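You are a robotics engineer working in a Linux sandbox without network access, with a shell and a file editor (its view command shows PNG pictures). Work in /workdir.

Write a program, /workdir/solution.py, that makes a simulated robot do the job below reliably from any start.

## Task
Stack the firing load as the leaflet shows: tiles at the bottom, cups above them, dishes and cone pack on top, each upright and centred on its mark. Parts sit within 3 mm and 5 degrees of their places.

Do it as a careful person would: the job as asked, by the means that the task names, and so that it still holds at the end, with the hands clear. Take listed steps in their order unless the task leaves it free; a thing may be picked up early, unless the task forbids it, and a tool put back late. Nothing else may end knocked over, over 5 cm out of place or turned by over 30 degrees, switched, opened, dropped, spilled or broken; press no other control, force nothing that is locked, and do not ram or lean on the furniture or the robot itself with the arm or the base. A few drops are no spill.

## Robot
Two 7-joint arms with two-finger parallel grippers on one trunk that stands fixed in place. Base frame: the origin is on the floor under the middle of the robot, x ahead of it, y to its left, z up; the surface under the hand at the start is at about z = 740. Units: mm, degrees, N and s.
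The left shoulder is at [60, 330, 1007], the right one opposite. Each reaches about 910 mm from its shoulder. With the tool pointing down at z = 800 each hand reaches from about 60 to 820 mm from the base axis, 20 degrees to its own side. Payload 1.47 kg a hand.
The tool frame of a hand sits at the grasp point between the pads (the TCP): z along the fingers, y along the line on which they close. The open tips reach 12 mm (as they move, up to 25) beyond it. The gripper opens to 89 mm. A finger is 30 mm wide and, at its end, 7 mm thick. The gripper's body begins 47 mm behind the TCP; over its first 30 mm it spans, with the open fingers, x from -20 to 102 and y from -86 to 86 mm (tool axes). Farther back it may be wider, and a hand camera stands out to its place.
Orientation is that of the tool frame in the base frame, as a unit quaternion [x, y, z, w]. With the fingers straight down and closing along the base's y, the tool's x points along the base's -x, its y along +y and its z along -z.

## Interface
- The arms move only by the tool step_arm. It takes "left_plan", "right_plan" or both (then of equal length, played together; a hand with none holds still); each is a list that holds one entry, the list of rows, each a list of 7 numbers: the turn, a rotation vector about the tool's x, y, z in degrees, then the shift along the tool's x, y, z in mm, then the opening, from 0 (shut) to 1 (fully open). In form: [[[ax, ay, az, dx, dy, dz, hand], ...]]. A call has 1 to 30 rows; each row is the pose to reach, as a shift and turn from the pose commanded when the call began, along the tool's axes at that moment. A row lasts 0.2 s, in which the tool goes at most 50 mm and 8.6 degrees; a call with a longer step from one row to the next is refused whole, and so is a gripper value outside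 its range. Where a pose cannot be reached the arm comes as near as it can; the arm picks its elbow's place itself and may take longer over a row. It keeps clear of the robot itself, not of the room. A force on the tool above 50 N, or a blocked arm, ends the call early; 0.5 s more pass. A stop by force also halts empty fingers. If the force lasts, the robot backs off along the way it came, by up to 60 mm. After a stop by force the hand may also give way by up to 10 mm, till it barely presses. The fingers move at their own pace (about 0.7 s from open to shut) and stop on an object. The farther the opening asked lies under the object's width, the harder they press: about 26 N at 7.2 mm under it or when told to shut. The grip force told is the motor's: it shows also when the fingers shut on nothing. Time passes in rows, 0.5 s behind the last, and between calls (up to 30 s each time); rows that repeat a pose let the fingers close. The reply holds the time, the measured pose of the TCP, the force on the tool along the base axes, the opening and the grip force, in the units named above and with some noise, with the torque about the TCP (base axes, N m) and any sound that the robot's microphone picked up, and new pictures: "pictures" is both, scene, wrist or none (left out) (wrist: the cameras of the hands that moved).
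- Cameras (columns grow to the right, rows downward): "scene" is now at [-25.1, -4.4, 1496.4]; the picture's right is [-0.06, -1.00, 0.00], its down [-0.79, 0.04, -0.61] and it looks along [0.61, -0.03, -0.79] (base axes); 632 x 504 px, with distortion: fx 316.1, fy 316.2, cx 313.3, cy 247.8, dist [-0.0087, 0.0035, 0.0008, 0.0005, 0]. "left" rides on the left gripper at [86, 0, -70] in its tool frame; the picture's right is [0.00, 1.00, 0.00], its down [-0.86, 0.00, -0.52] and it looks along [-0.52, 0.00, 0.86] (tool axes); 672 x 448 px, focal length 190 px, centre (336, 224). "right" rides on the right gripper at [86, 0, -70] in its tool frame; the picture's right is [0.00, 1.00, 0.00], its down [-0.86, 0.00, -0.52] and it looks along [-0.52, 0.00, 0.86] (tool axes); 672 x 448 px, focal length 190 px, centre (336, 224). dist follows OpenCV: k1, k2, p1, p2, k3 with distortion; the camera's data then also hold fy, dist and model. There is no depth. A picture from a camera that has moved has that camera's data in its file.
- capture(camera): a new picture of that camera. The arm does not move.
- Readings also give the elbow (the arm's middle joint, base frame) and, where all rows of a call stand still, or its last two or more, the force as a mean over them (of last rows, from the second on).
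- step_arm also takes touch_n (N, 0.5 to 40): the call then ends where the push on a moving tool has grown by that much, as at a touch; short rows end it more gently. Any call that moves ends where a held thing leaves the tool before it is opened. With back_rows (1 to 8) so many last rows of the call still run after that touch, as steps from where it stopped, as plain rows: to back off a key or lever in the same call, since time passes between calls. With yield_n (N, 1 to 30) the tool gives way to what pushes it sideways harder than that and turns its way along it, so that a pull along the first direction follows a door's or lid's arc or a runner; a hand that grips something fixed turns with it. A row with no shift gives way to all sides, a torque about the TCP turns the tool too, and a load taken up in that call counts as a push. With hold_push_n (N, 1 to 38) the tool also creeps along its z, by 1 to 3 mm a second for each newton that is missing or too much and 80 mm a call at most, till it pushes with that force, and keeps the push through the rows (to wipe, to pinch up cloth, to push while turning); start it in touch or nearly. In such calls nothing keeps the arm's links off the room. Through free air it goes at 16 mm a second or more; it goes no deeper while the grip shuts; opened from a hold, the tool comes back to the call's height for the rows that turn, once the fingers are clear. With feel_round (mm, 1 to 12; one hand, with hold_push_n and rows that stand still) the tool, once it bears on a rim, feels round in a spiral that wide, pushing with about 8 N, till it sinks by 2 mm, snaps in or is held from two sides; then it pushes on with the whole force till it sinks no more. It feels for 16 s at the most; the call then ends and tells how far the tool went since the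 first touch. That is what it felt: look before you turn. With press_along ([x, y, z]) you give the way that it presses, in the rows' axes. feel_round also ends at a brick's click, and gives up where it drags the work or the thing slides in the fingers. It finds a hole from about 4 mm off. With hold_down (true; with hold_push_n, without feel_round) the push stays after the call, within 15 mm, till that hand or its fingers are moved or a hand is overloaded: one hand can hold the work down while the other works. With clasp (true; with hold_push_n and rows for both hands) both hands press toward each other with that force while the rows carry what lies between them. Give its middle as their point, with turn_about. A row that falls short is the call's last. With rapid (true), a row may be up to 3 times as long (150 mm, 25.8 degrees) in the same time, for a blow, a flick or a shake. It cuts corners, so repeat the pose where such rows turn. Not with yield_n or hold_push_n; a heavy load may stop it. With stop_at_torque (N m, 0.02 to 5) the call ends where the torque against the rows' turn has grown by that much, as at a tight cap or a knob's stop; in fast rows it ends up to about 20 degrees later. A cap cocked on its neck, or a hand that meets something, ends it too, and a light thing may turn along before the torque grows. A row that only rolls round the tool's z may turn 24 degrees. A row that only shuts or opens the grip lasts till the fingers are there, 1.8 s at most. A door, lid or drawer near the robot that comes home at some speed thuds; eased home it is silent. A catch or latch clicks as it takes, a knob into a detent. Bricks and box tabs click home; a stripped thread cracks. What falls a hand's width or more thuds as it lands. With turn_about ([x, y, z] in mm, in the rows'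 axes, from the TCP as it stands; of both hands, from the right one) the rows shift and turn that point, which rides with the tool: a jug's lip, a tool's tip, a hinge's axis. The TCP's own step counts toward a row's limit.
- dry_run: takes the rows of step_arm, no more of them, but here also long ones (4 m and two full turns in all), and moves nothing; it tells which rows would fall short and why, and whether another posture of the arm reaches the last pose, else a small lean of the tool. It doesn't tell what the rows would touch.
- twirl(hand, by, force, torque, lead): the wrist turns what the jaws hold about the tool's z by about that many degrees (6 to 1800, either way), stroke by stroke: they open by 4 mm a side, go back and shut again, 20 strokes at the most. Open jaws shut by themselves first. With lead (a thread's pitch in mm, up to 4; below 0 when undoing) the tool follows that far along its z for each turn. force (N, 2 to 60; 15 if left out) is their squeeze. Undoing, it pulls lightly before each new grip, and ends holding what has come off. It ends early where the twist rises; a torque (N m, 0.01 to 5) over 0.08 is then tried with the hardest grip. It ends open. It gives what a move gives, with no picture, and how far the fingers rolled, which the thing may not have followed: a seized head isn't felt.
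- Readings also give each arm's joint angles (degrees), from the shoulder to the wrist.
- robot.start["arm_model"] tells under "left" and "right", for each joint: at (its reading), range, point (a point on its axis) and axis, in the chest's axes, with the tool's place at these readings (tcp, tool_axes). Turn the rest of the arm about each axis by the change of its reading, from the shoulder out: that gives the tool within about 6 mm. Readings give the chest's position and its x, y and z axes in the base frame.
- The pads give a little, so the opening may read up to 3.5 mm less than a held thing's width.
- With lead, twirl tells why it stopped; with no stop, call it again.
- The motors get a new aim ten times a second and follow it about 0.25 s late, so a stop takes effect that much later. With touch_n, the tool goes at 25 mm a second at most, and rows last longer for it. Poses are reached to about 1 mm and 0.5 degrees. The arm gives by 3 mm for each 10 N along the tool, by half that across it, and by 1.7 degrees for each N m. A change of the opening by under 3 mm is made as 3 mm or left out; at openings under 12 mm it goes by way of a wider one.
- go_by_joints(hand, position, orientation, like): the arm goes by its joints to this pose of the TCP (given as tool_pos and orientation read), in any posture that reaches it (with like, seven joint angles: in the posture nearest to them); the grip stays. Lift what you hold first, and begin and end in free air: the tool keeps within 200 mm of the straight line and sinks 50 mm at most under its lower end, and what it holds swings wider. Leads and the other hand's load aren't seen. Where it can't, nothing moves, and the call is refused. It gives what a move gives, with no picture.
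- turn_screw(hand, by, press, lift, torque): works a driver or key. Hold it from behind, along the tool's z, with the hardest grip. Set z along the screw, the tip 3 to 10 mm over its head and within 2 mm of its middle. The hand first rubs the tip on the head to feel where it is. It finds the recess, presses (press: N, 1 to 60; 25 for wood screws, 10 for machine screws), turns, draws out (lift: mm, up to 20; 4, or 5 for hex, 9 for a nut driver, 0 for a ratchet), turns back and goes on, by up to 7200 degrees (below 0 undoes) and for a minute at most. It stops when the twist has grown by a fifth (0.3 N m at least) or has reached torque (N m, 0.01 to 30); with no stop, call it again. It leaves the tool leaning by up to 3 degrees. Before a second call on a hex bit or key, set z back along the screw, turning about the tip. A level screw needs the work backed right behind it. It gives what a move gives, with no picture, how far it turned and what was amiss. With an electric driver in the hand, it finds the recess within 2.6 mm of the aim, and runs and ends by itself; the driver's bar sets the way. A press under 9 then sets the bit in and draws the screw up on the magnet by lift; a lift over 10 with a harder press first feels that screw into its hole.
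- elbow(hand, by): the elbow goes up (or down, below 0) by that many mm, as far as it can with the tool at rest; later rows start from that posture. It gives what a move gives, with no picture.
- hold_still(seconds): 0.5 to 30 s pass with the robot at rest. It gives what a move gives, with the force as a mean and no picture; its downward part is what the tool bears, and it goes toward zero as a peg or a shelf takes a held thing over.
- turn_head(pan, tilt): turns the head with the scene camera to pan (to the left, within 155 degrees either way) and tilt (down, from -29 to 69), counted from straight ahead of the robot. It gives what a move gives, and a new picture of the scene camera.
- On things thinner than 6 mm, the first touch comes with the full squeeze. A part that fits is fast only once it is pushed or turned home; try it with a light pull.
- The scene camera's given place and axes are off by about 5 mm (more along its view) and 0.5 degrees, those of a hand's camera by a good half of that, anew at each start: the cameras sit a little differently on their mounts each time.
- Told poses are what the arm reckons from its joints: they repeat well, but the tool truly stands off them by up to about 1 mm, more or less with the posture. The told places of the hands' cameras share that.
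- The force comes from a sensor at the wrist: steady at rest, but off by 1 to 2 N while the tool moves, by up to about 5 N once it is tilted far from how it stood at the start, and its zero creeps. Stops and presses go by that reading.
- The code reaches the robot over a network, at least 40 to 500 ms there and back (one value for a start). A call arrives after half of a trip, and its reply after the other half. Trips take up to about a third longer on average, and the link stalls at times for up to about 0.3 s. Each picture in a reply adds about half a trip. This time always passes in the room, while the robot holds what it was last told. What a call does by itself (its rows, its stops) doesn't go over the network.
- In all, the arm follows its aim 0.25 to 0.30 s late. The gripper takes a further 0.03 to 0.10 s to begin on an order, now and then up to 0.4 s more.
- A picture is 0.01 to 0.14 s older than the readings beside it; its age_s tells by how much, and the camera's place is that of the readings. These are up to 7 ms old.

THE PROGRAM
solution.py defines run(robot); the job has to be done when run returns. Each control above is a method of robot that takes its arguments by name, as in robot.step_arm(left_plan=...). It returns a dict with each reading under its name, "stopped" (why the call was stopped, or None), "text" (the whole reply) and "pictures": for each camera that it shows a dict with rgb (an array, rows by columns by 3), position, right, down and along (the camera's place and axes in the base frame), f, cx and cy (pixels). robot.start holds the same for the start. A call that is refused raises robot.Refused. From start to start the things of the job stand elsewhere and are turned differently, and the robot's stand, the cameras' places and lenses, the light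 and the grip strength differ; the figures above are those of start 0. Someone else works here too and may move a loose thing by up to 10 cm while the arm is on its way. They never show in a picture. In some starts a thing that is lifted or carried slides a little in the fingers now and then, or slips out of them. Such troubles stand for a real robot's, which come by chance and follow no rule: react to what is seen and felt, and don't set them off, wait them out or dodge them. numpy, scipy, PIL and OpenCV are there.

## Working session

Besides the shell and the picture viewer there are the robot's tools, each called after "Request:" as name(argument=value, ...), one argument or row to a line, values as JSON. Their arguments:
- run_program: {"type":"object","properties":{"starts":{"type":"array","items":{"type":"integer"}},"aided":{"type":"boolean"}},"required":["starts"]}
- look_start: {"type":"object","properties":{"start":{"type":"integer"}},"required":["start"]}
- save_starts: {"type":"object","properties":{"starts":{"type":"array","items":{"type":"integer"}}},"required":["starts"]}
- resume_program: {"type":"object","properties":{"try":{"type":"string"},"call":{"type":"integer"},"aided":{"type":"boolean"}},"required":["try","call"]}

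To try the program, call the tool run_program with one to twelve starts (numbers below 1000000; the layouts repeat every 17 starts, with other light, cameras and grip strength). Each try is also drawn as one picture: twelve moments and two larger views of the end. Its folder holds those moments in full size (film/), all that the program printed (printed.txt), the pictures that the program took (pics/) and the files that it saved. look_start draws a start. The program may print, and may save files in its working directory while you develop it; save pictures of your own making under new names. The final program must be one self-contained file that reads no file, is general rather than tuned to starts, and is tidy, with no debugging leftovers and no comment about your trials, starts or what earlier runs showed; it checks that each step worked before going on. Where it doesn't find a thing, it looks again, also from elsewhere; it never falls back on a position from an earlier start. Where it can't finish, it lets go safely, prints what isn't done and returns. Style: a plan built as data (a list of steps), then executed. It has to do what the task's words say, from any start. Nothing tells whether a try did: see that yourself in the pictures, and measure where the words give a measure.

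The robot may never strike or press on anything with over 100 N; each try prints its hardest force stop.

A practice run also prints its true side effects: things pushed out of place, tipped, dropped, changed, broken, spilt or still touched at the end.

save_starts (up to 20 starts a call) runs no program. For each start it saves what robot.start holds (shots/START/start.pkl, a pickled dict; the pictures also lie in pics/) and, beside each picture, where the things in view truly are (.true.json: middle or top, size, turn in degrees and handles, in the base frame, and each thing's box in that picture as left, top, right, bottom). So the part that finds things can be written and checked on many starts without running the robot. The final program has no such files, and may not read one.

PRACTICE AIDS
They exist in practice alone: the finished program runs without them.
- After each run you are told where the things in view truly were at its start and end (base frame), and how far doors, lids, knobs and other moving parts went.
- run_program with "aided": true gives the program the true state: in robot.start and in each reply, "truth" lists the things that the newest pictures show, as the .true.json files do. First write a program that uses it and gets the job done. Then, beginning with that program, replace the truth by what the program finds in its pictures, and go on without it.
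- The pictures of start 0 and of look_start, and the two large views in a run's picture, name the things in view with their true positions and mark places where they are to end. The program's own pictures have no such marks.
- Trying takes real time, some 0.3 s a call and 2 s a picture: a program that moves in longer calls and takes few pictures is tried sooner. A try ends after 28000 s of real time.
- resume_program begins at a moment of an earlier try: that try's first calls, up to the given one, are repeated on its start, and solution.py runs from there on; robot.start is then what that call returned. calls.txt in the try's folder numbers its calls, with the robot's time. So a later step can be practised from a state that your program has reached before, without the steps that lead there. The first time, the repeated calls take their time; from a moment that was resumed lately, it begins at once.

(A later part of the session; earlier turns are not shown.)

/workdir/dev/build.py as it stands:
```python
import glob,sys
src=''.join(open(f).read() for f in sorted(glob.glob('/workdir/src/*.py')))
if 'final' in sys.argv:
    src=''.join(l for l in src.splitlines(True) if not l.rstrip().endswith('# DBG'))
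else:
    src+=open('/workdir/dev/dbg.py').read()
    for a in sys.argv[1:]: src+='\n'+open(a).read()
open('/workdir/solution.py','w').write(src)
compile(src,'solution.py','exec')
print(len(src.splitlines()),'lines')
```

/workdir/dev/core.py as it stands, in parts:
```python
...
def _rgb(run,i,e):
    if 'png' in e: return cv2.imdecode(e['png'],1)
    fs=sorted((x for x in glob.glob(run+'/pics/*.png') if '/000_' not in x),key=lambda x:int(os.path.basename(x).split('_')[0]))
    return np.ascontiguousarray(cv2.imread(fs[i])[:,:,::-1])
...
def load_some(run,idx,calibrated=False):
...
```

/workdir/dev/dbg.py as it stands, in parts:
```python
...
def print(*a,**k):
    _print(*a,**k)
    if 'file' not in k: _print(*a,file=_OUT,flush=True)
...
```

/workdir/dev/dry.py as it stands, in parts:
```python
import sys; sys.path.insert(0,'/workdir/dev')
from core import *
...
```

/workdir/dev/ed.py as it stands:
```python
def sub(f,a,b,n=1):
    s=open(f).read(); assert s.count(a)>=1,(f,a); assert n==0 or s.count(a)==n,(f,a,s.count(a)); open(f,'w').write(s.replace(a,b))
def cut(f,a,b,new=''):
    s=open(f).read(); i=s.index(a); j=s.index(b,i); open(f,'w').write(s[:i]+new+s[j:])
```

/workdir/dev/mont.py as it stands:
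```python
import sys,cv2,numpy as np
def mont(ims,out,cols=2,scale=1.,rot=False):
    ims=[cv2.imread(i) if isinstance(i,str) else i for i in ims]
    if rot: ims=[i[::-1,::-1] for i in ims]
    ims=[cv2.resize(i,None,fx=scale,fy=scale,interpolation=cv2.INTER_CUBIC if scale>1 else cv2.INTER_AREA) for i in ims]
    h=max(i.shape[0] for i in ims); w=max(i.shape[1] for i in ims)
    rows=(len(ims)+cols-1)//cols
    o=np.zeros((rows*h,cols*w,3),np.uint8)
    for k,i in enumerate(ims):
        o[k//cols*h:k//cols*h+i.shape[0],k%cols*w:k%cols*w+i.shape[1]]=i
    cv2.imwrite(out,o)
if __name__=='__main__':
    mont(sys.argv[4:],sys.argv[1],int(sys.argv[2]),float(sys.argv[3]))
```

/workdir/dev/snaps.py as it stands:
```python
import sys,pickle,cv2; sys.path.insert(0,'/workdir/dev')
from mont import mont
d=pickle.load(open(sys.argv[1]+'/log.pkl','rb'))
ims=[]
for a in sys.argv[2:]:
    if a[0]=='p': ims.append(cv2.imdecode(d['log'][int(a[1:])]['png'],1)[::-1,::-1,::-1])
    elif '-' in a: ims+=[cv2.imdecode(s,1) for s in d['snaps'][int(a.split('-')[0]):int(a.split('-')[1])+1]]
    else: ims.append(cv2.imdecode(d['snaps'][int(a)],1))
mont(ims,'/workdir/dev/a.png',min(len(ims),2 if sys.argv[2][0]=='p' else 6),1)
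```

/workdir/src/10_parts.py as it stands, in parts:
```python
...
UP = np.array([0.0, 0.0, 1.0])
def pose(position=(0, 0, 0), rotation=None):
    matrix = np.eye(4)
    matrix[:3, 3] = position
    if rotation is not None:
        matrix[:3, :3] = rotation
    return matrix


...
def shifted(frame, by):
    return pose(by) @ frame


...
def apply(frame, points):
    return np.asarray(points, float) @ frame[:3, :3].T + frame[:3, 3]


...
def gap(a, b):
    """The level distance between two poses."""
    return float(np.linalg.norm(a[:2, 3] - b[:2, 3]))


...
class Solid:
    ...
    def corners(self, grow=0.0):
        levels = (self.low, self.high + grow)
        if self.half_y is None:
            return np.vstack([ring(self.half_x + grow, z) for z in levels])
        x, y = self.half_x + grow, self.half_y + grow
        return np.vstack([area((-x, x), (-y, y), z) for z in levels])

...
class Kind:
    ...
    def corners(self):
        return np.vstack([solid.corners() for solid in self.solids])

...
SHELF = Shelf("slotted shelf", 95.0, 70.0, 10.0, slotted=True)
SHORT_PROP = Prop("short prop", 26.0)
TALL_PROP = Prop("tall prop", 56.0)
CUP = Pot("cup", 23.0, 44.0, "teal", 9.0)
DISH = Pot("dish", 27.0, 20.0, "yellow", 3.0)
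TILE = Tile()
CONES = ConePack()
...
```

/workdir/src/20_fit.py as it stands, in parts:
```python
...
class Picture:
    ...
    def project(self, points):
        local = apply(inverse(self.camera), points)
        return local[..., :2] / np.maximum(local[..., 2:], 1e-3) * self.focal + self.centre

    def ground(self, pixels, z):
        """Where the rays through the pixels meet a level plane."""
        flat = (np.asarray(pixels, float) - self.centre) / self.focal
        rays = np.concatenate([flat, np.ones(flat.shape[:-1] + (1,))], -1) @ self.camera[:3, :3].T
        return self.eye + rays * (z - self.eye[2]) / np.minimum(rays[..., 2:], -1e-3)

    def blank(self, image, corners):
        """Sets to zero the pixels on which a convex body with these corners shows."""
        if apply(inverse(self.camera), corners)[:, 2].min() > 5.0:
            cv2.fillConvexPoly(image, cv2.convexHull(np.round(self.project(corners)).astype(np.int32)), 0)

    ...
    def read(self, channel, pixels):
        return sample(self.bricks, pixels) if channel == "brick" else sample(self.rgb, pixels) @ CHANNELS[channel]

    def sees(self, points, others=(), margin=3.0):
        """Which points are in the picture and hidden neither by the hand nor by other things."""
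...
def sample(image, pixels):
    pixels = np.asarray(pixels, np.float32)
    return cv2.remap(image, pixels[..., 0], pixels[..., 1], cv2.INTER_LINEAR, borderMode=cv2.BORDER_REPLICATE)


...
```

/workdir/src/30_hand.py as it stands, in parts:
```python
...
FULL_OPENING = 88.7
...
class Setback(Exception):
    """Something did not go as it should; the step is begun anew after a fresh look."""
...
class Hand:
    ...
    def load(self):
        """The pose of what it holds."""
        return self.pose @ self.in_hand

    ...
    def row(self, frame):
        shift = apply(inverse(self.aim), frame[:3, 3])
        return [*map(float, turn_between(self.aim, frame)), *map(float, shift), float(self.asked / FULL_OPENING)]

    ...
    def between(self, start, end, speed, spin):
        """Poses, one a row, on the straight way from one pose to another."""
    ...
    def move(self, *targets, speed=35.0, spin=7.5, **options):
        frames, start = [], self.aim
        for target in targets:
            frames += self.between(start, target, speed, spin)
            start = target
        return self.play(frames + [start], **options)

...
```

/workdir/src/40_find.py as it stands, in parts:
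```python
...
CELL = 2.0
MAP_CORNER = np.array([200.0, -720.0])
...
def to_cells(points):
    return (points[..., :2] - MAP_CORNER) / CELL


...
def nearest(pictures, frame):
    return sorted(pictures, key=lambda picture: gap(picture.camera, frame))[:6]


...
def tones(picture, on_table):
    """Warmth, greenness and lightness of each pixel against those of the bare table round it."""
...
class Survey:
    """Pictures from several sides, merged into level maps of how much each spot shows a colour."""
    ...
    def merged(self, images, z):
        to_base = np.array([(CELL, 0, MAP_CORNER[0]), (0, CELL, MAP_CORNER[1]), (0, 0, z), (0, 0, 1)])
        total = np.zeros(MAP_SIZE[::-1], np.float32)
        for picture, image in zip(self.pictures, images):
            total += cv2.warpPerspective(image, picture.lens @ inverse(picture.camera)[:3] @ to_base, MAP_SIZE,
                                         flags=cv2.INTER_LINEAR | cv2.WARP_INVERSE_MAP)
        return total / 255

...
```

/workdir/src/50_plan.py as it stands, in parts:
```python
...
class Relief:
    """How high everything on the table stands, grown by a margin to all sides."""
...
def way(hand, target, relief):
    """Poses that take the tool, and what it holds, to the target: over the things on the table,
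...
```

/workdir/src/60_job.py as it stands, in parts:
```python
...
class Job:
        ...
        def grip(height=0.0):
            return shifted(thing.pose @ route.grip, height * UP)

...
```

```bash
cd /workdir; export OMP_NUM_THREADS=1; (python3 dev/det.py 0 2 > dev/d0.txt 2>&1 & python3 dev/det.py 1 2 > dev/d1.txt 2>&1; wait); cat dev/d0.txt dev/d1.txt | cut -c1-330
```

```text
== 1 z 740.5 16 16 34.3s worst [1.46 0.49]
    botto (0.92, 0.49)/(0.74, 0.25) slott (0.93, 0.41)/(0.63, 0.17) short (1.03, 0.89)/(0.71, 0.6) tall  (0.93, 0.89)/ tile (0.98, 0.91)/ cup (1.1, 0.84)/ dish (1.13, 0.82)/ cone  (1.09, 0.91)/(0.55, 0.38)
== 3 z 740.4 16 16 27.9s worst [1.13 0.71]
    botto (0.93, 0.31)/(0.76, 0.29) slott (0.85, 0.34)/ short (1.05, 0.85)/(0.72, 0.61) tall  (0.95, 0.85)/(0.73, 0.4) tile (0.97, 0.92)/ cup (1.14, 0.7)/ dish (1.13, 0.66)/ cone  (1.09, 0.88)/(0.73, 0.68)
== 5 z 740.6 16 16 32.4s worst [2.35 0.5 ]
    botto (0.92, 0.27)/(0.76, 0.26) slott (0.84, 0.32)/(0.59, 0.09) short (0.82, 0.94)/(0.76, 0.55) tall  (0.95, 0.82)/(0.67, 0.4) tile (0.97, 0.89)/ cup (1.13, 0.85)/ dish (1.12, 0.74)/ cone  (1.01, 0.86)/(0.68, 0.62)
== 7 z 740.4 16 16 28.6s worst [1.03 0.84]
    botto (0.95, 0.36)/(0.74, 0.28) slott (0.86, 0.45)/(0.61, 0.28) short (1.04, 0.81)/(0.71, 0.64) tall  (0.96, 0.92)/(0.77, 0.41) tile (0.99, 0.93)/ cup (1.13, 0.92)/ dish (1.15, 0.79)/ cone  (0.98, 0.94)/(0.66, 0.66)
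== 9 z 740.2 16 16 25.8s worst [1.69 0.41]
    botto (0.94, 0.41)/(0.73, 0.31) slott (0.92, 0.38)/(0.58, 0.15) short (1.02, 0.86)/(0.7, 0.6) tall  (0.83, 0.92)/(0.7, 0.39) tile (0.98, 0.97)/ cup (1.07, 0.84)/ dish (1.1, 0.98)/ cone  (1.01, 0.75)/(0.61, 0.32)
== 11 z 740.4 16 16 31.6s worst [1.54 0.69]
    botto (0.88, 0.72)/(0.74, 0.23) slott (0.82, 0.5)/(0.55, 0.33) short (1.02, 0.85)/(0.7, 0.64) tall  (0.74, 0.96)/(0.88, 0.45) tile (0.96, 0.93)/ cup (1.06, 0.91)/ dish (1.13, 0.94)/(0.62, 0.16) cone  (1.06, 0.91)/(0.57, 0.1)
== 13 z 740.7 16 16 28.3s worst [1.37 0.63]
    botto (0.95, 0.56)/(0.78, 0.31) slott (0.9, 0.48)/(0.57, 0.16) short (1.01, 0.87)/(0.71, 0.59) tall  (0.92, 0.83)/(0.73, 0.53) tile (0.96, 0.85)/ cup (1.1, 0.86)/ dish (1.15, 0.79)/(0.56, 0.19) cone  (1.11, 0.79)/(0.67, 0.7)
== 15 z 740.0 16 16 24.9s worst [1.01 0.63]
    botto (0.95, 0.54)/(0.77, 0.28) slott (0.89, 0.45)/(0.57, 0.15) short (1.06, 0.92)/(0.71, 0.56) tall  (0.95, 0.83)/(0.71, 0.5) tile (0.98, 0.97)/ cup (1.1, 0.89)/ dish (1.11, 0.94)/ cone  (1.0, 0.7)/(0.68, 0.68)
== 2 z 741.0 16 16 30.1s worst [1.76 0.63]
    botto (0.94, 0.3)/(0.75, 0.31) slott (0.88, 0.38)/(0.64, 0.18) short (1.02, 0.91)/(0.73, 0.59) tall  (0.94, 0.86)/(0.76, 0.29) tile (0.98, 0.98)/ cup (1.12, 0.81)/ dish (1.14, 0.9)/(0.58, 0.28) cone  (1.03, 0.93)/(0.6, 0.12)
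== 4 z 740.2 16 16 29.7s worst [2.02 0.38]
    botto (0.95, 0.65)/(0.74, 0.27) slott (0.94, 0.45)/(0.58, 0.09) short (1.02, 0.83)/(0.73, 0.63) tall  (0.73, 0.91)/(0.69, 0.39) tile (0.97, 0.97)/ cup (1.14, 0.71)/ dish (1.15, 0.93)/ cone  (1.09, 0.9)/
== 6 z 739.7 16 16 25.4s worst [1.24 0.44]
    botto (0.92, 0.33)/(0.75, 0.29) slott (0.82, 0.29)/(0.61, 0.28) short (0.82, 0.87)/(0.76, 0.54) tall  (0.94, 0.88)/(0.72, 0.4) tile (0.97, 0.86)/ cup (1.09, 0.74)/ dish (1.16, 0.89)/(0.59, 0.2) cone  (1.07, 0.95)/(0.7, 0.27)
== 8 z 740.2 16 16 26.5s worst [1.39 0.49]
    botto (0.95, 0.47)/(0.73, 0.27) slott (0.88, 0.6)/(0.56, 0.17) short (1.06, 0.9)/(0.73, 0.6) tall  (0.8, 0.96)/(0.67, 0.37) tile (0.98, 0.87)/ cup (1.07, 0.88)/ dish (1.16, 0.94)/ cone  (1.07, 0.97)/(0.69, 0.64)
== 10 z 740.5 16 16 24.4s worst [2.18 0.47]
    botto (0.95, 0.38)/(0.73, 0.24) slott (0.94, 0.31)/(0.61, 0.19) short (0.79, 0.85)/(0.81, 0.48) tall  (0.88, 0.9)/(0.74, 0.47) tile (0.96, 1.0)/ cup (1.09, 0.92)/ dish (1.18, 0.81)/ cone  (1.04, 0.82)/(0.61, 0.35)
== 12 z 740.0 16 16 28.1s worst [1.01 0.7 ]
    botto (0.96, 0.61)/(0.74, 0.29) slott (0.9, 0.46)/ short (1.04, 0.91)/(0.72, 0.64) tall  (0.81, 0.96)/(0.68, 0.53) tile (0.98, 0.93)/ cup (1.07, 0.87)/ dish (1.17, 0.78)/ cone  (1.12, 0.76)/(0.7, 0.3)
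== 14 z 740.3 16 16 29.4s worst [1.67 0.69]
    botto (0.97, 0.71)/(0.75, 0.27) slott (0.92, 0.63)/(0.57, 0.38) short (1.01, 0.77)/(0.69, 0.6) tall  (0.9, 0.86)/(0.74, 0.37) tile (0.98, 0.87)/ cup (1.1, 0.83)/ dish (1.16, 0.81)/ cone  (1.1, 0.69)/(0.57, 0.39)
== 16 z 740.6 16 16 25.2s worst [1.3 0.5]
    botto (0.95, 0.41)/(0.75, 0.29) slott (0.94, 0.43)/(0.58, 0.13) short (1.04, 0.92)/(0.77, 0.59) tall  (0.91, 0.89)/(0.58, 0.42) tile (0.97, 0.78)/ cup (1.1, 0.87)/ dish (1.13, 0.86)/(0.58, 0.23) cone  (1.06, 0.97)/(0.61, 0.35)
```

```bash
cd /workdir; export OMP_NUM_THREADS=1
python3 - <<'EOF'
import sys; sys.path.insert(0,'/workdir/dev')
from ed import *
sub('/workdir/dev/snaps.py',"cv2.imdecode(d['log'][int(a[1:])]['png'],1)","_rgb(sys.argv[1],int(a[1:]),d['log'][int(a[1:])])")
sub('/workdir/dev/snaps.py',"from mont import mont","from core import _rgb,mont")
EOF
(python3 dev/dry.py 1 2 3 4 5 6 7 8 > dev/d0.txt 2>&1 & python3 dev/dry.py 9 10 11 12 13 14 15 16 > dev/d1.txt 2>&1; wait); cat dev/d0.txt dev/d1.txt | cut -c1-260
cat > dev/stress.py <<'EOF'

# ---- practice: lets chosen parts go in mid-carry, to exercise the recovery
ATTEMPTS=6
_travel=Job.travel
_S={}
def _stress_travel(self,hand,target):
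    if 'rng' not in _S:
        _S['rng']=rng=np.random.default_rng(int(np.asarray(self.robot.start['pictures']['scene']['rgb'],int).sum()))
        kinds=_DROP_KINDS
        _S['kinds']=[kinds[i] for i in rng.permutation(len(kinds))[:_DROP_COUNT]]
    rng=_S['rng']
    if hand.held and hand.held.kind in _S['kinds'] and not hand.held.roll and gap(target,hand.pose)>80:
        _S['kinds'].remove(hand.held.kind)
        frames=way(hand,target,Relief(self.table,[hand.held]))
        k=min(int(rng.integers(3,9)),len(frames)-4)
        fs=[];start=hand.aim
        for f in frames: fs+=hand.between(start,f,35.,7.5); start=f
        rows=[hand.row(f) for f in fs[:k+3]]
        for r in rows[k:]: r[6]=min(1.,(hand.held_width+10)/FULL_OPENING)
        print('LETGO',hand.held.kind.name,(fs[k]@hand.in_hand)[:3,3].round())
        hand.read(self.robot.step_arm(**{hand.name+'_plan':[rows]})); hand.aim=hand.pose
        hand.move(shifted(hand.aim,25*UP)); hand.grip(0.)
        raise Setback('let go')
    _travel(self,hand,target)
Job.travel=_stress_travel
_DROP_KINDS=[SHORT_PROP,TALL_PROP,CUP,DISH,TILE,CONES,SHELF]; _DROP_COUNT=5
_cs=check_stock
def check_stock(table,pictures):
    _cs(table,pictures); seen=[]
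    for p in pictures[::-1]:
        for t in p.truth or []:
            if t['name'] in _KINDS and not any(np.linalg.norm(np.subtract(t['centre'],o))<5 for o in seen):
                seen.append(t['centre'])
                if t['tilt']>2: print('  TILTED',t['name'],t['centre'],t['yaw'],t['tilt'],'pics',pictures[0].index,pictures[-1].index)
EOF
python3 dev/build.py dev/stress.py
```

```text
1 5s l0.2/0/h67 r0.4/0/h67 r0.3/0/h60 l0.2/0/h88 r0.4/0/h55 l0.8/0/h81 r0.1/0/h82 r0.1/0/h96 r0.3/0/h113 l0.1/0/h109 l0.1/0/h113 r1.0/0/h149 r0.4/0/h163 r0.2/0/h177 r0.2/0/h177
2 5s l0.1/0/h67 l0.3/0/h67 l0.1/0/h76 l0.4/0/h68 l0.2/0/h65 l1.2/0/h80 l0.1/0/h96 l0.3/0/h111 l0.1/0/h110 l0.3/0/h115 l0.7/8/h110 r3.2/20/h148 l0.7/0/h147 r0.7/8/h135 l1.8/20/h177
3 5s r0.2/0/h67 r0.2/0/h67 r0.7/8/h78 r0.2/0/h76 l0.1/0/h76 r0.7/0/h81 r0.1/0/h96 r0.1/0/h82 r0.8/8/h152 r0.1/0/h150 l0.1/0/h111 l2.7/14/h148 r1.6/0/h146 r0.1/0/h147 r0.1/0/h134
SHIFT slotted shelf 0 [ 684.57 -183.15  740.15] [560.   -80.   740.15] right 1.0 [0, 0]
4 6s l0.1/0/h66 l0.1/0/h66 l0.2/0/h64 l0.5/0/h95 l0.5/0/h71 l1.2/0/h79 l0.1/0/h95 l0.1/0/h82 l0.0/0/h150 l0.3/0/h151 l0.1/0/h113 l0.9/0/h149 l0.7/0/h159 l0.1/0/h146 l0.8/8/h134
5 5s r0.2/0/h32 r0.7/0/h32 r0.2/0/h64 r0.3/0/h64 r0.1/0/h55 r0.9/0/h79 l0.1/0/h82 r0.1/0/h95 r0.2/0/h151 l0.2/0/h150 r0.1/0/h116 l1.0/0/h148 l0.2/0/h168 r0.1/0/h177 r0.1/0/h148
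6 7s r0.3/0/h66 r0.1/0/h66 l0.2/0/h54 l3.5/24/h241 l0.1/0/h112 l0.9/0/h78 r0.1/0/h95 l0.1/0/h94 l0.2/0/h111 l1.8/14/h225 l0.1/0/h108 r1.0/0/h147 l2.1/8/h156 r0.2/0/h133 r1.2/8/h147
7 7s r0.1/0/h67 l0.2/0/h66 l0.1/0/h55 r0.4/0/h55 l0.5/0/h63 l0.9/0/h81 r0.1/0/h97 r0.9/8/h94 r0.1/0/h116 l0.0/0/h109 l0.7/8/h113 r1.2/0/h148 l0.3/0/h146 r0.1/0/h134 r0.9/8/h160
8 8s l0.1/0/h66 r0.3/0/h67 l0.1/0/h63 r0.2/0/h64 l0.4/0/h55 l1.1/0/h80 r0.1/0/h95 r0.1/0/h82 l0.1/0/h151 r0.1/0/h115 l0.1/0/h109 r1.2/0/h147 r3.2/8/h146 r0.1/0/h134 r0.1/0/h134
9 7s l0.2/0/h94 r0.2/0/h94 l0.3/0/h64 l0.3/0/h113 r0.9/7/h78 r0.8/0/h96 l0.1/0/h82 r0.1/0/h94 l1.0/8/h121 l0.2/0/h116 l0.1/0/h109 l1.0/0/h149 r0.6/0/h160 r1.4/14/h134 r0.2/0/h147
10 7s l0.1/0/h67 l0.2/0/h32 l0.0/0/h113 l0.1/0/h64 l0.3/0/h55 r0.7/0/h80 l0.1/0/h95 r0.1/0/h82 l0.1/0/h112 l0.2/0/h150 l0.1/0/h113 l1.3/0/h150 l0.6/0/h146 l0.1/0/h147 r0.1/0/h134
SHIFT cone pack 0 [431.97 -41.2  740.45] [400.     0.   740.45] left 2.6 [8, 8]
11 7s l0.3/0/h52 l0.3/0/h67 l1.2/8/h237 l0.1/0/h64 r0.4/0/h55 r0.8/0/h80 l0.1/0/h82 r0.1/0/h82 l1.2/8/h221 l0.1/0/h150 l0.1/0/h112 l1.1/0/h149 l1.5/0/h146 l0.7/8/h134 r0.1/0/h134
12 7s r0.1/0/h66 r0.3/0/h66 l0.1/0/h63 r0.4/0/h63 l0.2/0/h54 r0.7/0/h79 l0.1/0/h94 r0.1/0/h81 l0.1/0/h150 r0.1/0/h152 l0.1/0/h117 l1.0/0/h149 r1.4/8/h146 r0.8/8/h133 r0.1/0/h133
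13 9s l0.3/0/h95 r0.1/0/h32 l3.7/0/h112 r0.4/0/h62 l0.4/0/h77 l1.4/0/h96 r0.7/8/h82 r0.1/0/h82 l0.7/8/h151 r0.8/8/h152 l1.6/8/h111 r5.7/8/h149 l4.9/24/h147 r0.7/8/h148 r0.1/0/h134
14 7s r0.2/0/h32 l0.8/0/h46 l0.1/0/h78 l0.1/0/h72 l2.7/20/h55 l0.9/0/h96 r0.1/0/h82 l1.2/14/h94 r0.1/0/h114 l0.0/0/h114 l1.2/14/h113 r2.2/8/h147 l1.6/8/h146 r0.1/0/h134 r1.3/14/h177
15 8s r2.1/20/h66 r0.2/0/h94 r2.9/24/h82 l0.2/0/h63 l0.7/8/h55 r1.9/8/h80 r1.7/20/h82 r0.1/0/h96 r4.1/24/h114 r0.3/0/h109 l1.2/14/h118 l2.2/14/h148 r1.3/8/h162 r2.4/25/h176 r0.2/0/h147
16 6s r0.1/0/h59 l0.2/0/h32 l0.1/0/h65 l0.6/0/h64 l0.1/0/h55 l0.7/0/h81 l0.1/0/h82 r0.1/0/h82 l0.1/0/h151 r0.1/0/h124 l0.1/0/h112 r1.2/0/h147 l2.8/20/h177 r0.1/0/h148 r0.1/0/h134
1967 lines
```

Request:
run_program(
  starts=[103,104,106],
  aided=true,
)

```text
start 103: the program ran to its end; ended at 940 s after 285 calls; force stops 0; side effects: none; picture: runs/018_start103/film.png
truly, at the start (base frame, mm): bottom kiln shelf middle [588.0, -4.0, 750.0], turned 165.0 degrees; unfired pink tile middle [368.0, -199.0, 744.0], turned 21.0 degrees; unfired pink tile middle [399.0, -321.0, 744.0], turned -132.0 degrees; short kiln prop middle [411.0, -122.0, 761.0], turned 126.0 degrees; short kiln prop middle [361.0, 252.0, 761.0], turned -103.0 degrees; short kiln prop middle [437.0, 130.0, 761.0], turned -65.0 degrees; slotted kiln shelf middle [614.0, 247.0, 745.0], turned -90.0 degrees; unfired teal cup middle [470.0, -159.0, 762.0], turned -100.0 degrees; unfired teal cup middle [477.0, -273.0, 762.0], turned -91.0 degrees; tall kiln prop middle [496.0, 297.0, 776.0], turned -167.0 degrees; tall kiln prop middle [359.0, 361.0, 776.0], turned -82.0 degrees; tall kiln prop middle [389.0, 102.0, 776.0],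 turned -169.0 degrees; slotted kiln shelf middle [604.0, -254.0, 745.0], turned -83.0 degrees; unfired yellow dish middle [443.0, -462.0, 750.0], turned 45.0 degrees; unfired yellow dish middle [628.0, -465.0, 750.0], turned -158.0 degrees; cone pack middle [358.0, -69.0, 758.0], turned 78.0 degrees
truly, at the end (base frame, mm): 
LETGO tile [ 457. -141.  808.]
At the first tile on the bottom shelf: let go.
At the first tile on the bottom shelf: a tile is not to be seen.
At the first tile on the bottom shelf: a tile is not to be seen.
At the first tile on the bottom shelf: a tile is not to be seen.
At the first tile on the bottom shelf: a tile is not to be seen.
At the first tile on the bottom shelf: a tile is not to be seen.
Not done: the first tile on the bottom shelf; the second tile on the bottom shelf; the first short prop on its peg; the second short prop on its peg; the third short prop on its peg; the check of the bottom shelf; the middle shelf on the short props; the first cup on the middle shelf; the second cup on the middle shelf; the first tall prop on its spigot; the second tall prop on its spigot; the third tall prop on its spigot; the check of the middle shelf; the top shelf on the tall props; the cone pack on the top shelf; the first dish on the top shelf; the second dish on the top shelf; the check of the top shelf.
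cpu 198 pictures 115

start 104: the program ran to its end; ended at 1267 s after 425 calls; force stops 0; side effects: none; picture: runs/018_start104/film.png
truly, at the start (base frame, mm): bottom kiln shelf middle [655.0, 102.0, 750.0], turned 80.0 degrees; unfired pink tile middle [414.0, -77.0, 744.0], turned 156.0 degrees; unfired pink tile middle [425.0, -191.0, 744.0], turned -20.0 degrees; short kiln prop middle [493.0, 229.0, 761.0], turned 54.0 degrees; short kiln prop middle [454.0, 96.0, 761.0], turned 167.0 degrees; short kiln prop middle [491.0, 408.0, 761.0], turned 161.0 degrees; slotted kiln shelf middle [666.0, 356.0, 745.0], turned -83.0 degrees; unfired teal cup middle [497.0, -81.0, 762.0], turned 26.0 degrees; unfired teal cup middle [524.0, -186.0, 762.0], turned 129.0 degrees; tall kiln prop middle [384.0, 266.0, 776.0], turned 112.0 degrees; tall kiln prop middle [527.0, 80.0, 776.0], turned -15.0 degrees; tall kiln prop middle [510.0, 318.0, 776.0], turned -103.0 degrees; slotted kiln shelf middle [663.0, -142.0, 745.0], turned -87.0 degrees; unfired yellow dish middle [404.0, -358.0, 750.0], turned 77.0 degrees; unfired yellow dish middle [569.0, -329.0, 750.0], turned -125.0 degrees; cone pack middle [457.0, 17.0, 758.0], turned -63.0 degrees
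truly, at the end (base frame, mm): bottom kiln shelf middle [655.0, 102.0, 750.0], turned 80.0 degrees; unfired pink tile middle [646.0, 44.0, 758.0], turned 171.0 degrees; unfired pink tile middle [665.0, 161.0, 758.0], turned 81.0 degrees; short kiln prop middle [709.0, 93.0, 775.0], turned 59.0 degrees; short kiln prop middle [589.0, 35.0, 775.0], turned 157.0 degrees; short kiln prop middle [616.0, 188.0, 775.0], turned 166.0 degrees; slotted kiln shelf middle [663.0, 301.0, 753.0], turned -48.0 degrees; unfired teal cup middle [497.0, -81.0, 762.0], turned 26.0 degrees; unfired teal cup middle [524.0, -186.0, 762.0], turned 129.0 degrees; tall kiln prop middle [384.0, 266.0, 776.0], turned 112.0 degrees; tall kiln prop middle [527.0, 80.0, 776.0], turned -15.0 degrees; tall kiln prop middle [510.0, 318.0, 776.0], turned -103.0 degrees; slotted kiln shelf middle [663.0, -142.0, 745.0], turned -87.0 degrees; unfired yellow dish middle [404.0, -358.0, 750.0], turned 77.0 degrees; unfired yellow dish middle [569.0, -329.0, 750.0], turned -125.0 degrees; cone pack middle [457.0, 17.0, 758.0], turned -63.0 degrees
LETGO slotted shelf [662. 294. 794.]
At the middle shelf on the short props: let go.
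UNFOUND slotted kiln shelf [663.0, 301.0, 753.0] -48.0 4 443
  TILTED slotted kiln shelf [663.0, 301.0, 753.0] -48.0 4 pics 50 61
UNFOUND slotted kiln shelf [663.0, 301.0, 753.0] -48.0 4 443
  TILTED slotted kiln shelf [663.0, 301.0, 753.0] -48.0 4 pics 50 69
At the middle shelf on the short props: a slotted shelf is not to be seen.
UNFOUND slotted kiln shelf [663.0, 301.0, 753.0] -48.0 4 443
  TILTED slotted kiln shelf [663.0, 301.0, 753.0] -48.0 4 pics 72 83
UNFOUND slotted kiln shelf [663.0, 301.0, 753.0] -48.0 4 443
  TILTED slotted kiln shelf [663.0, 301.0, 753.0] -48.0 4 pics 72 91
At the middle shelf on the short props: a slotted shelf is not to be seen.
UNFOUND slotted kiln shelf [663.0, 301.0, 753.0] -48.0 4 443
  TILTED slotted kiln shelf [663.0, 301.0, 753.0] -48.0 4 pics 94 113
At the middle shelf on the short props: a slotted shelf is not to be seen.
UNFOUND slotted kiln shelf [663.0, 301.0, 753.0] -48.0 4 443
  TILTED slotted kiln shelf [663.0, 301.0, 753.0] -48.0 4 pics 116 135
At the middle shelf on the short props: a slotted shelf is not to be seen.
UNFOUND slotted kiln shelf [663.0, 301.0, 753.0] -48.0 4 443
  TILTED slotted kiln shelf [663.0, 301.0, 753.0] -48.0 4 pics 138 157
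At the middle shelf on the short props: a slotted shelf is not to be seen.
Not done: the middle shelf on the short props; the first cup on the middle shelf; the second cup on the middle shelf; the first tall prop on its spigot; the second tall prop on its spigot; the third tall prop on its spigot; the check of the middle shelf; the top shelf on the tall props; the cone pack on the top shelf; the first dish on the top shelf; the second dish on the top shelf; the check of the top shelf.
cpu 278 pictures 160

start 106: the program ran to its end; ended at 1039 s after 284 calls; force stops 0; side effects: none; picture: runs/018_start106/film.png
truly, at the start (base frame, mm): bottom kiln shelf middle [632.0, 173.0, 750.0], turned -77.0 degrees; unfired pink tile middle [448.0, -11.0, 744.0], turned -96.0 degrees; unfired pink tile middle [376.0, -160.0, 744.0], turned 170.0 degrees; short kiln prop middle [486.0, 260.0, 761.0], turned -102.0 degrees; short kiln prop middle [424.0, 275.0, 761.0], turned 96.0 degrees; short kiln prop middle [558.0, 436.0, 761.0], turned -21.0 degrees; slotted kiln shelf middle [680.0, 436.0, 745.0], turned 90.0 degrees; unfired teal cup middle [520.0, 12.0, 762.0], turned 18.0 degrees; unfired teal cup middle [459.0, -128.0, 762.0], turned 33.0 degrees; tall kiln prop middle [386.0, 324.0, 776.0], turned 89.0 degrees; tall kiln prop middle [473.0, 203.0, 776.0], turned -125.0 degrees; tall kiln prop middle [500.0, 359.0, 776.0], turned -78.0 degrees; slotted kiln shelf middle [686.0, -182.0, 745.0], turned -11.0 degrees; unfired yellow dish middle [407.0, -261.0, 750.0], turned 154.0 degrees; unfired yellow dish middle [512.0, -235.0, 750.0], turned -180.0 degrees; cone pack middle [451.0, 115.0, 758.0], turned 19.0 degrees
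truly, at the end (base frame, mm): 
LETGO tile [509.  76. 806.]
At the first tile on the bottom shelf: let go.
At the first tile on the bottom shelf: a tile is not to be seen.
At the first tile on the bottom shelf: a tile is not to be seen.
At the first tile on the bottom shelf: a tile is not to be seen.
At the first tile on the bottom shelf: a tile is not to be seen.
At the first tile on the bottom shelf: a tile is not to be seen.
Not done: the first tile on the bottom shelf; the second tile on the bottom shelf; the first short prop on its peg; the second short prop on its peg; the third short prop on its peg; the check of the bottom shelf; the middle shelf on the short props; the first cup on the middle shelf; the second cup on the middle shelf; the first tall prop on its spigot; the second tall prop on its spigot; the third tall prop on its spigot; the check of the middle shelf; the top shelf on the tall props; the cone pack on the top shelf; the first dish on the top shelf; the second dish on the top shelf; the check of the top shelf.
cpu 186 pictures 115
```

```bash
cd /workdir; ls runs | tail -4; grep -n -v "candidate" runs/018_start103/notes.txt | head -40 | cut -c1-220; head -50 runs/018_start103/calls.txt | tail -22
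```

```text
017_start62
018_start103
018_start104
018_start106
1:easing left [63.9, -18.1, -35.6, 122.2, -10.9, 73.0, -147.1]
2:easing right [77.4, -27.7, -46.0, 122.8, -19.9, 78.0, -140.9]
10:calibrated 741.37 [ 2.39  0.13 -3.73 -0.04 -0.01 -0.04] [ 1.15  0.58  9.49 -0.05 -0.33  0.21] 28 0.42
36:stock []
37:===== the first tile on the bottom shelf left 0.17 0.00 0.00 180.00
38:measure tile [ 367.79 -198.76  741.15] 20.90 moved [ 0.56 -1.41 -0.21] 1.00 1.00 | true [368.0, -199.0, 744.0] yaw 21.0 tilt 0 d [ 0.2 -0.2 -1.4]
39:   snap 0 pic 12
40:measure tile [ 368.32 -198.41  740.89] 21.15 moved [ 0.52  0.35 -0.27] 0.95 1.00 | true [368.0, -199.0, 744.0] yaw 21.0 tilt 0 d [-0.3 -0.6 -1.1]
41:   snap 1 pic 13
42:gripped 46.00 [0.  0.3 0. ] [-0.45  0.18 26.31]
43:measure tile [ 368.07 -198.51  741.12] 21.05 moved [-0.31  0.07  0.24] 0.99 0.80 | true [368.0, -199.0, 745.0] yaw 21.0 tilt 0 d [-0.1 -0.5 -0.3]
44:   snap 2 pic 14
45:in hand [-0.19  0.17 26.08]
46:LETGO tile [ 457. -141.  808.]
47:At the first tile on the bottom shelf: let go.
72:stock ['tile']
98:stock ['tile']
99:At the first tile on the bottom shelf: a tile is not to be seen.
124:stock ['tile']
150:stock ['tile']
151:At the first tile on the bottom shelf: a tile is not to be seen.
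177:stock ['tile']
178:At the first tile on the bottom shelf: a tile is not to be seen.
204:stock ['tile']
205:At the first tile on the bottom shelf: a tile is not to be seen.
231:stock ['tile']
232:At the first tile on the bottom shelf: a tile is not to be seen.
233:Not done: the first tile on the bottom shelf; the second tile on the bottom shelf; the first short prop on its peg; the second short prop on its peg; the third short prop on its peg; the check of the bottom shelf; th
234:cpu 198 pictures 115
29 78.6 s capture
30 113.7 s step_arm
31 120.5 s step_arm
32 121.7 s step_arm
33 121.8 s capture
34 123.0 s step_arm
35 125.2 s step_arm
36 125.3 s capture
37 126.8 s step_arm
38 126.9 s capture
39 128.2 s step_arm
40 130.5 s step_arm
41 131.5 s step_arm
42 132.6 s step_arm
43 133.6 s step_arm
44 134.8 s step_arm
45 136.6 s step_arm
46 142.9 s step_arm
47 143.0 s capture
48 147.1 s step_arm
49 147.2 s capture
50 152.5 s step_arm
```

View /workdir/runs/018_start103/film.png

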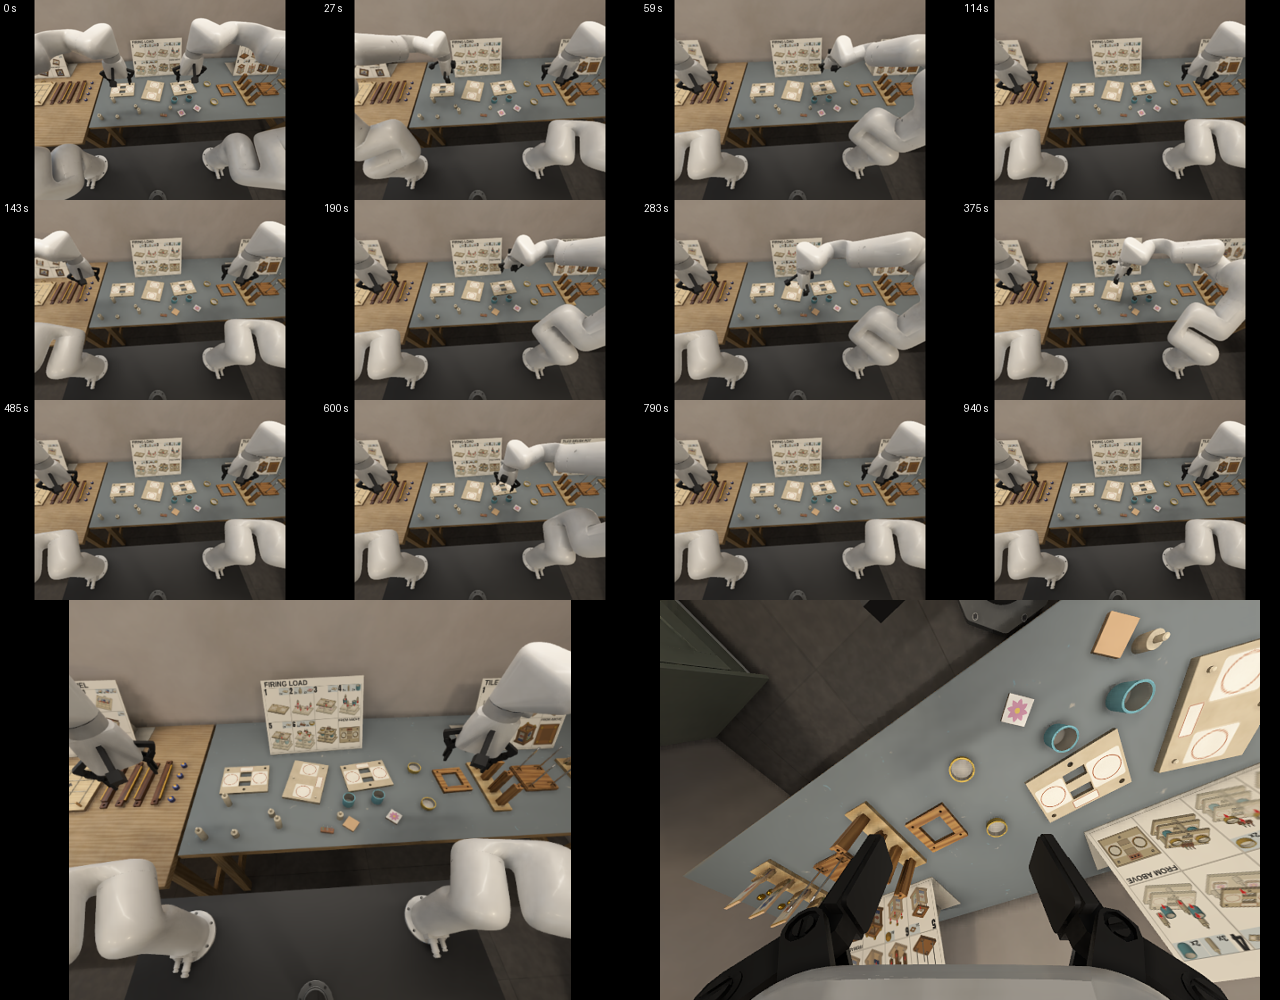

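```bash
cd /workdir; python3 - <<'EOF'
import pickle
for r in ('018_start103','018_start106'):
    d=pickle.load(open('runs/%s/log.pkl'%r,'rb'))['log']
    for i in (14,15,20,30): print(r,i,None if d[i]['truth'] is None else len(d[i]['truth']), d[i]['truth'] if d[i]['truth'] and len(d[i]['truth'])<3 else '')
d=pickle.load(open('runs/018_start104/log.pkl','rb'))['log']
print(d[52]['truth'][0])
EOF
python3 - <<'EOF'
import sys; sys.path.insert(0,'/workdir/dev')
from core import *
from core import _rgb
ims=[]
for run,idx,c in (('runs/018_start103',range(15,35),(400,-165,745)),('runs/018_start106',range(15,35),(510,80,750)),('runs/018_start104',range(50,70),(663,301,750))):
    P,H=load_some(run,idx,True)
    for p in nearest(P,pose(c))[:4]:
        u,v=p.project(np.array(c,float)); half=int(p.focal[0]*(130 if '104' in run else 100)/np.linalg.norm(p.eye-c)); s=330/(2*half)
        ims.append(cv2.warpAffine(np.ascontiguousarray(p.rgb[:,:,::-1]),np.array([[s,0,-(u-half)*s],[0,s,-(v-half)*s]]),(330,330),flags=cv2.INTER_CUBIC)[::-1,::-1])
mont(ims,'/workdir/dev/a.png',4,1)
EOF
```

```text
018_start103 14 16 
018_start103 15 0 
018_start103 20 0 
018_start103 30 0 
018_start106 14 16 
018_start106 15 0 
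018_start106 20 0 
018_start106 30 0 
{'name': 'bottom kiln shelf', 'centre': [655.0, 102.0, 750.0], 'size': [200.0, 150.0, 20.0], 'yaw': 80.0, 'tilt': 0, 'foot_top_z': [740.0, 760.0]}
```

View /workdir/dev/a.png

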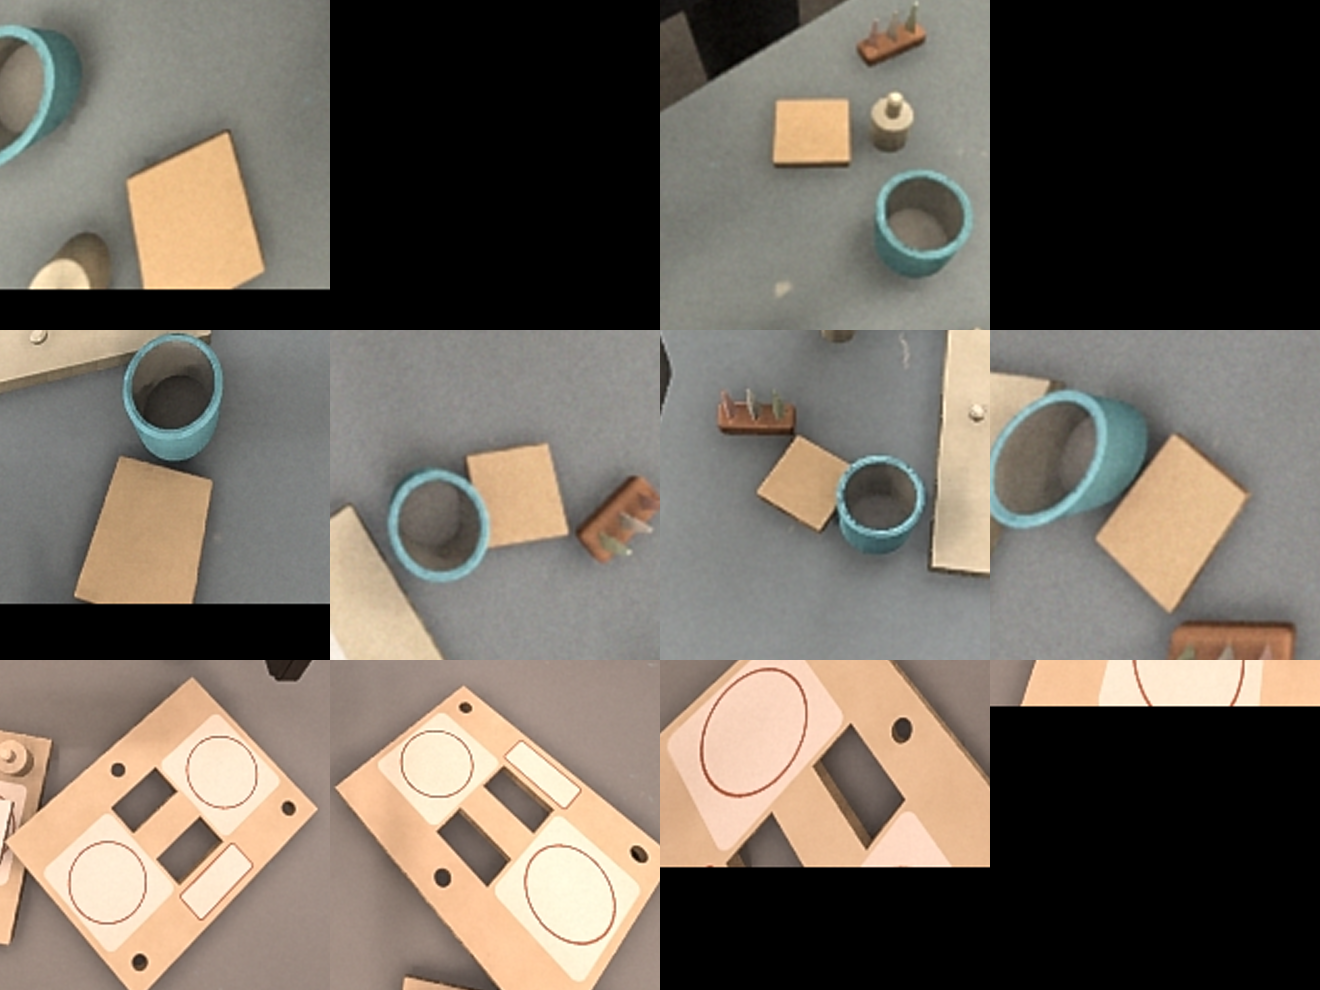

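```bash
cd /workdir; export OMP_NUM_THREADS=1; cat > dev/col2.py <<'EOF'
import sys; sys.path.insert(0,'/workdir/dev')
from core import *
import core
core.note=lambda *a:None
def tone_of(p,z):
    pixels = np.stack(np.meshgrid(np.arange(p.width), np.arange(p.height)), -1)
    g=p.ground(pixels,z); w=np.ones(g.shape[:2],np.uint8)
    for f,s in p.blockers: p.blank(w,apply(f,s.corners()))
    return tones(p,(w>0)&(np.abs(g[...,:2]-(530,0))<(220,600)).all(-1))
for run,idx,c in (('runs/018_start103',range(15,35),(385,-165,749)),('runs/018_start106',range(15,35),(490,68,749))):
    P,H=load_some(run,idx,True)
    S=Survey(P,740.)
    # ortho
    im=np.stack([S.merged([cv2.multiply(w,np.ascontiguousarray(p.rgb[:,:,k]),scale=1/255) for w,p in zip(S.steepness,P)],749.)/(S.merged(S.steepness,749.)+.01) for k in (2,1,0)],-1)
    cx,cy=to_cells(np.array(c,float)).astype(int)
    sub=im[cy-40:cy+40,cx-40:cx+40]; m=(sub[...,2]-sub[...,0]>0.2)&(sub[...,1]>.45); m=cv2.erode(np.uint8(m),np.ones((9,9))); ys,xs=np.nonzero(m)
    c=np.array([*(MAP_CORNER+CELL*np.array([xs.mean()+cx-40,ys.mean()+cy-40])),749.]); print(run,c)
    for p in P:
        if p.sees(c[None])[0]:
            u,v=p.project(c).astype(int); print('  ',p.index,tone_of(p,740.)[v,u],p.rgb[v,u])
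# shelf ortho
P,H=load_some('runs/018_start104',range(0,12),True)
P2,_=load_some('runs/018_start104',[12],True)
for p in P: p.mount[:]=[q for q in load_some('runs/018_start104',[50,60],True)[0] if q.hand.name==p.hand.name][0].mount
sh=[t for t in P2[0].things if t.kind is SHELF][0]
p=min((p for p in P if p.sees(apply(sh.pose,SHELF.corners())).all()),key=lambda p:np.linalg.norm(p.eye-sh.pose[:3,3]))
g=np.stack(np.meshgrid(np.arange(-100,100,.2),np.arange(75,-75,-.2),[10.]),-1)[:,:,0]
im=sample(p.rgb,p.project(apply(sh.pose,g)))[:,:,::-1].copy()
for x in range(-100,100,10): cv2.line(im,(int((x+100)*5),370),(int((x+100)*5),380),(255,0,0),1)
for y in range(-70,75,10): cv2.line(im,(790,int((75-y)*5)),(800,int((75-y)*5)),(255,0,0),1)
cv2.imwrite('dev/a.png',im)
EOF
python3 dev/col2.py
```

```text
runs/018_start103 [ 378.01 -156.56  749.  ]
   17 [0.38 0.01 0.3 ] [185 154 118]
   18 [0.47 0.01 0.34] [217 175 128]
   19 [0.45 0.01 0.33] [232 186 138]
   23 [0.45 0.01 0.32] [234 188 137]
   24 [0.44 0.01 0.36] [255 206 154]
   25 [0.46 0.02 0.32] [238 191 137]
   31 [0.46 0.02 0.35] [244 196 141]
   32 [0.44 0.01 0.33] [255 207 152]
   33 [0.48 0.02 0.29] [231 185 131]
   34 [0.48 0.02 0.17] [204 162 115]
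runs/018_start106 [496.65  85.03 749.  ]
   15 [0.45 0.01 0.28] [214 175 136]
   18 [0.45 0.01 0.24] [216 176 136]
   19 [0.47 0.02 0.21] [204 166 125]
   20 [0.47 0.02 0.26] [192 155 117]
   23 [0.42 0.02 0.27] [205 168 129]
   24 [0.43 0.02 0.24] [208 170 129]
   25 [0.42 0.03 0.26] [226 185 139]
   26 [0.44 0.02 0.26] [210 169 129]
   27 [0.44 0.02 0.34] [221 182 141]
   28 [0.45 0.   0.25] [231 187 146]
   29 [0.45 0.01 0.27] [238 194 150]
   30 [0.45 0.02 0.26] [225 185 144]
   33 [0.42 0.03 0.27] [209 172 132]
   34 [0.41 0.03 0.28] [224 185 142]
```

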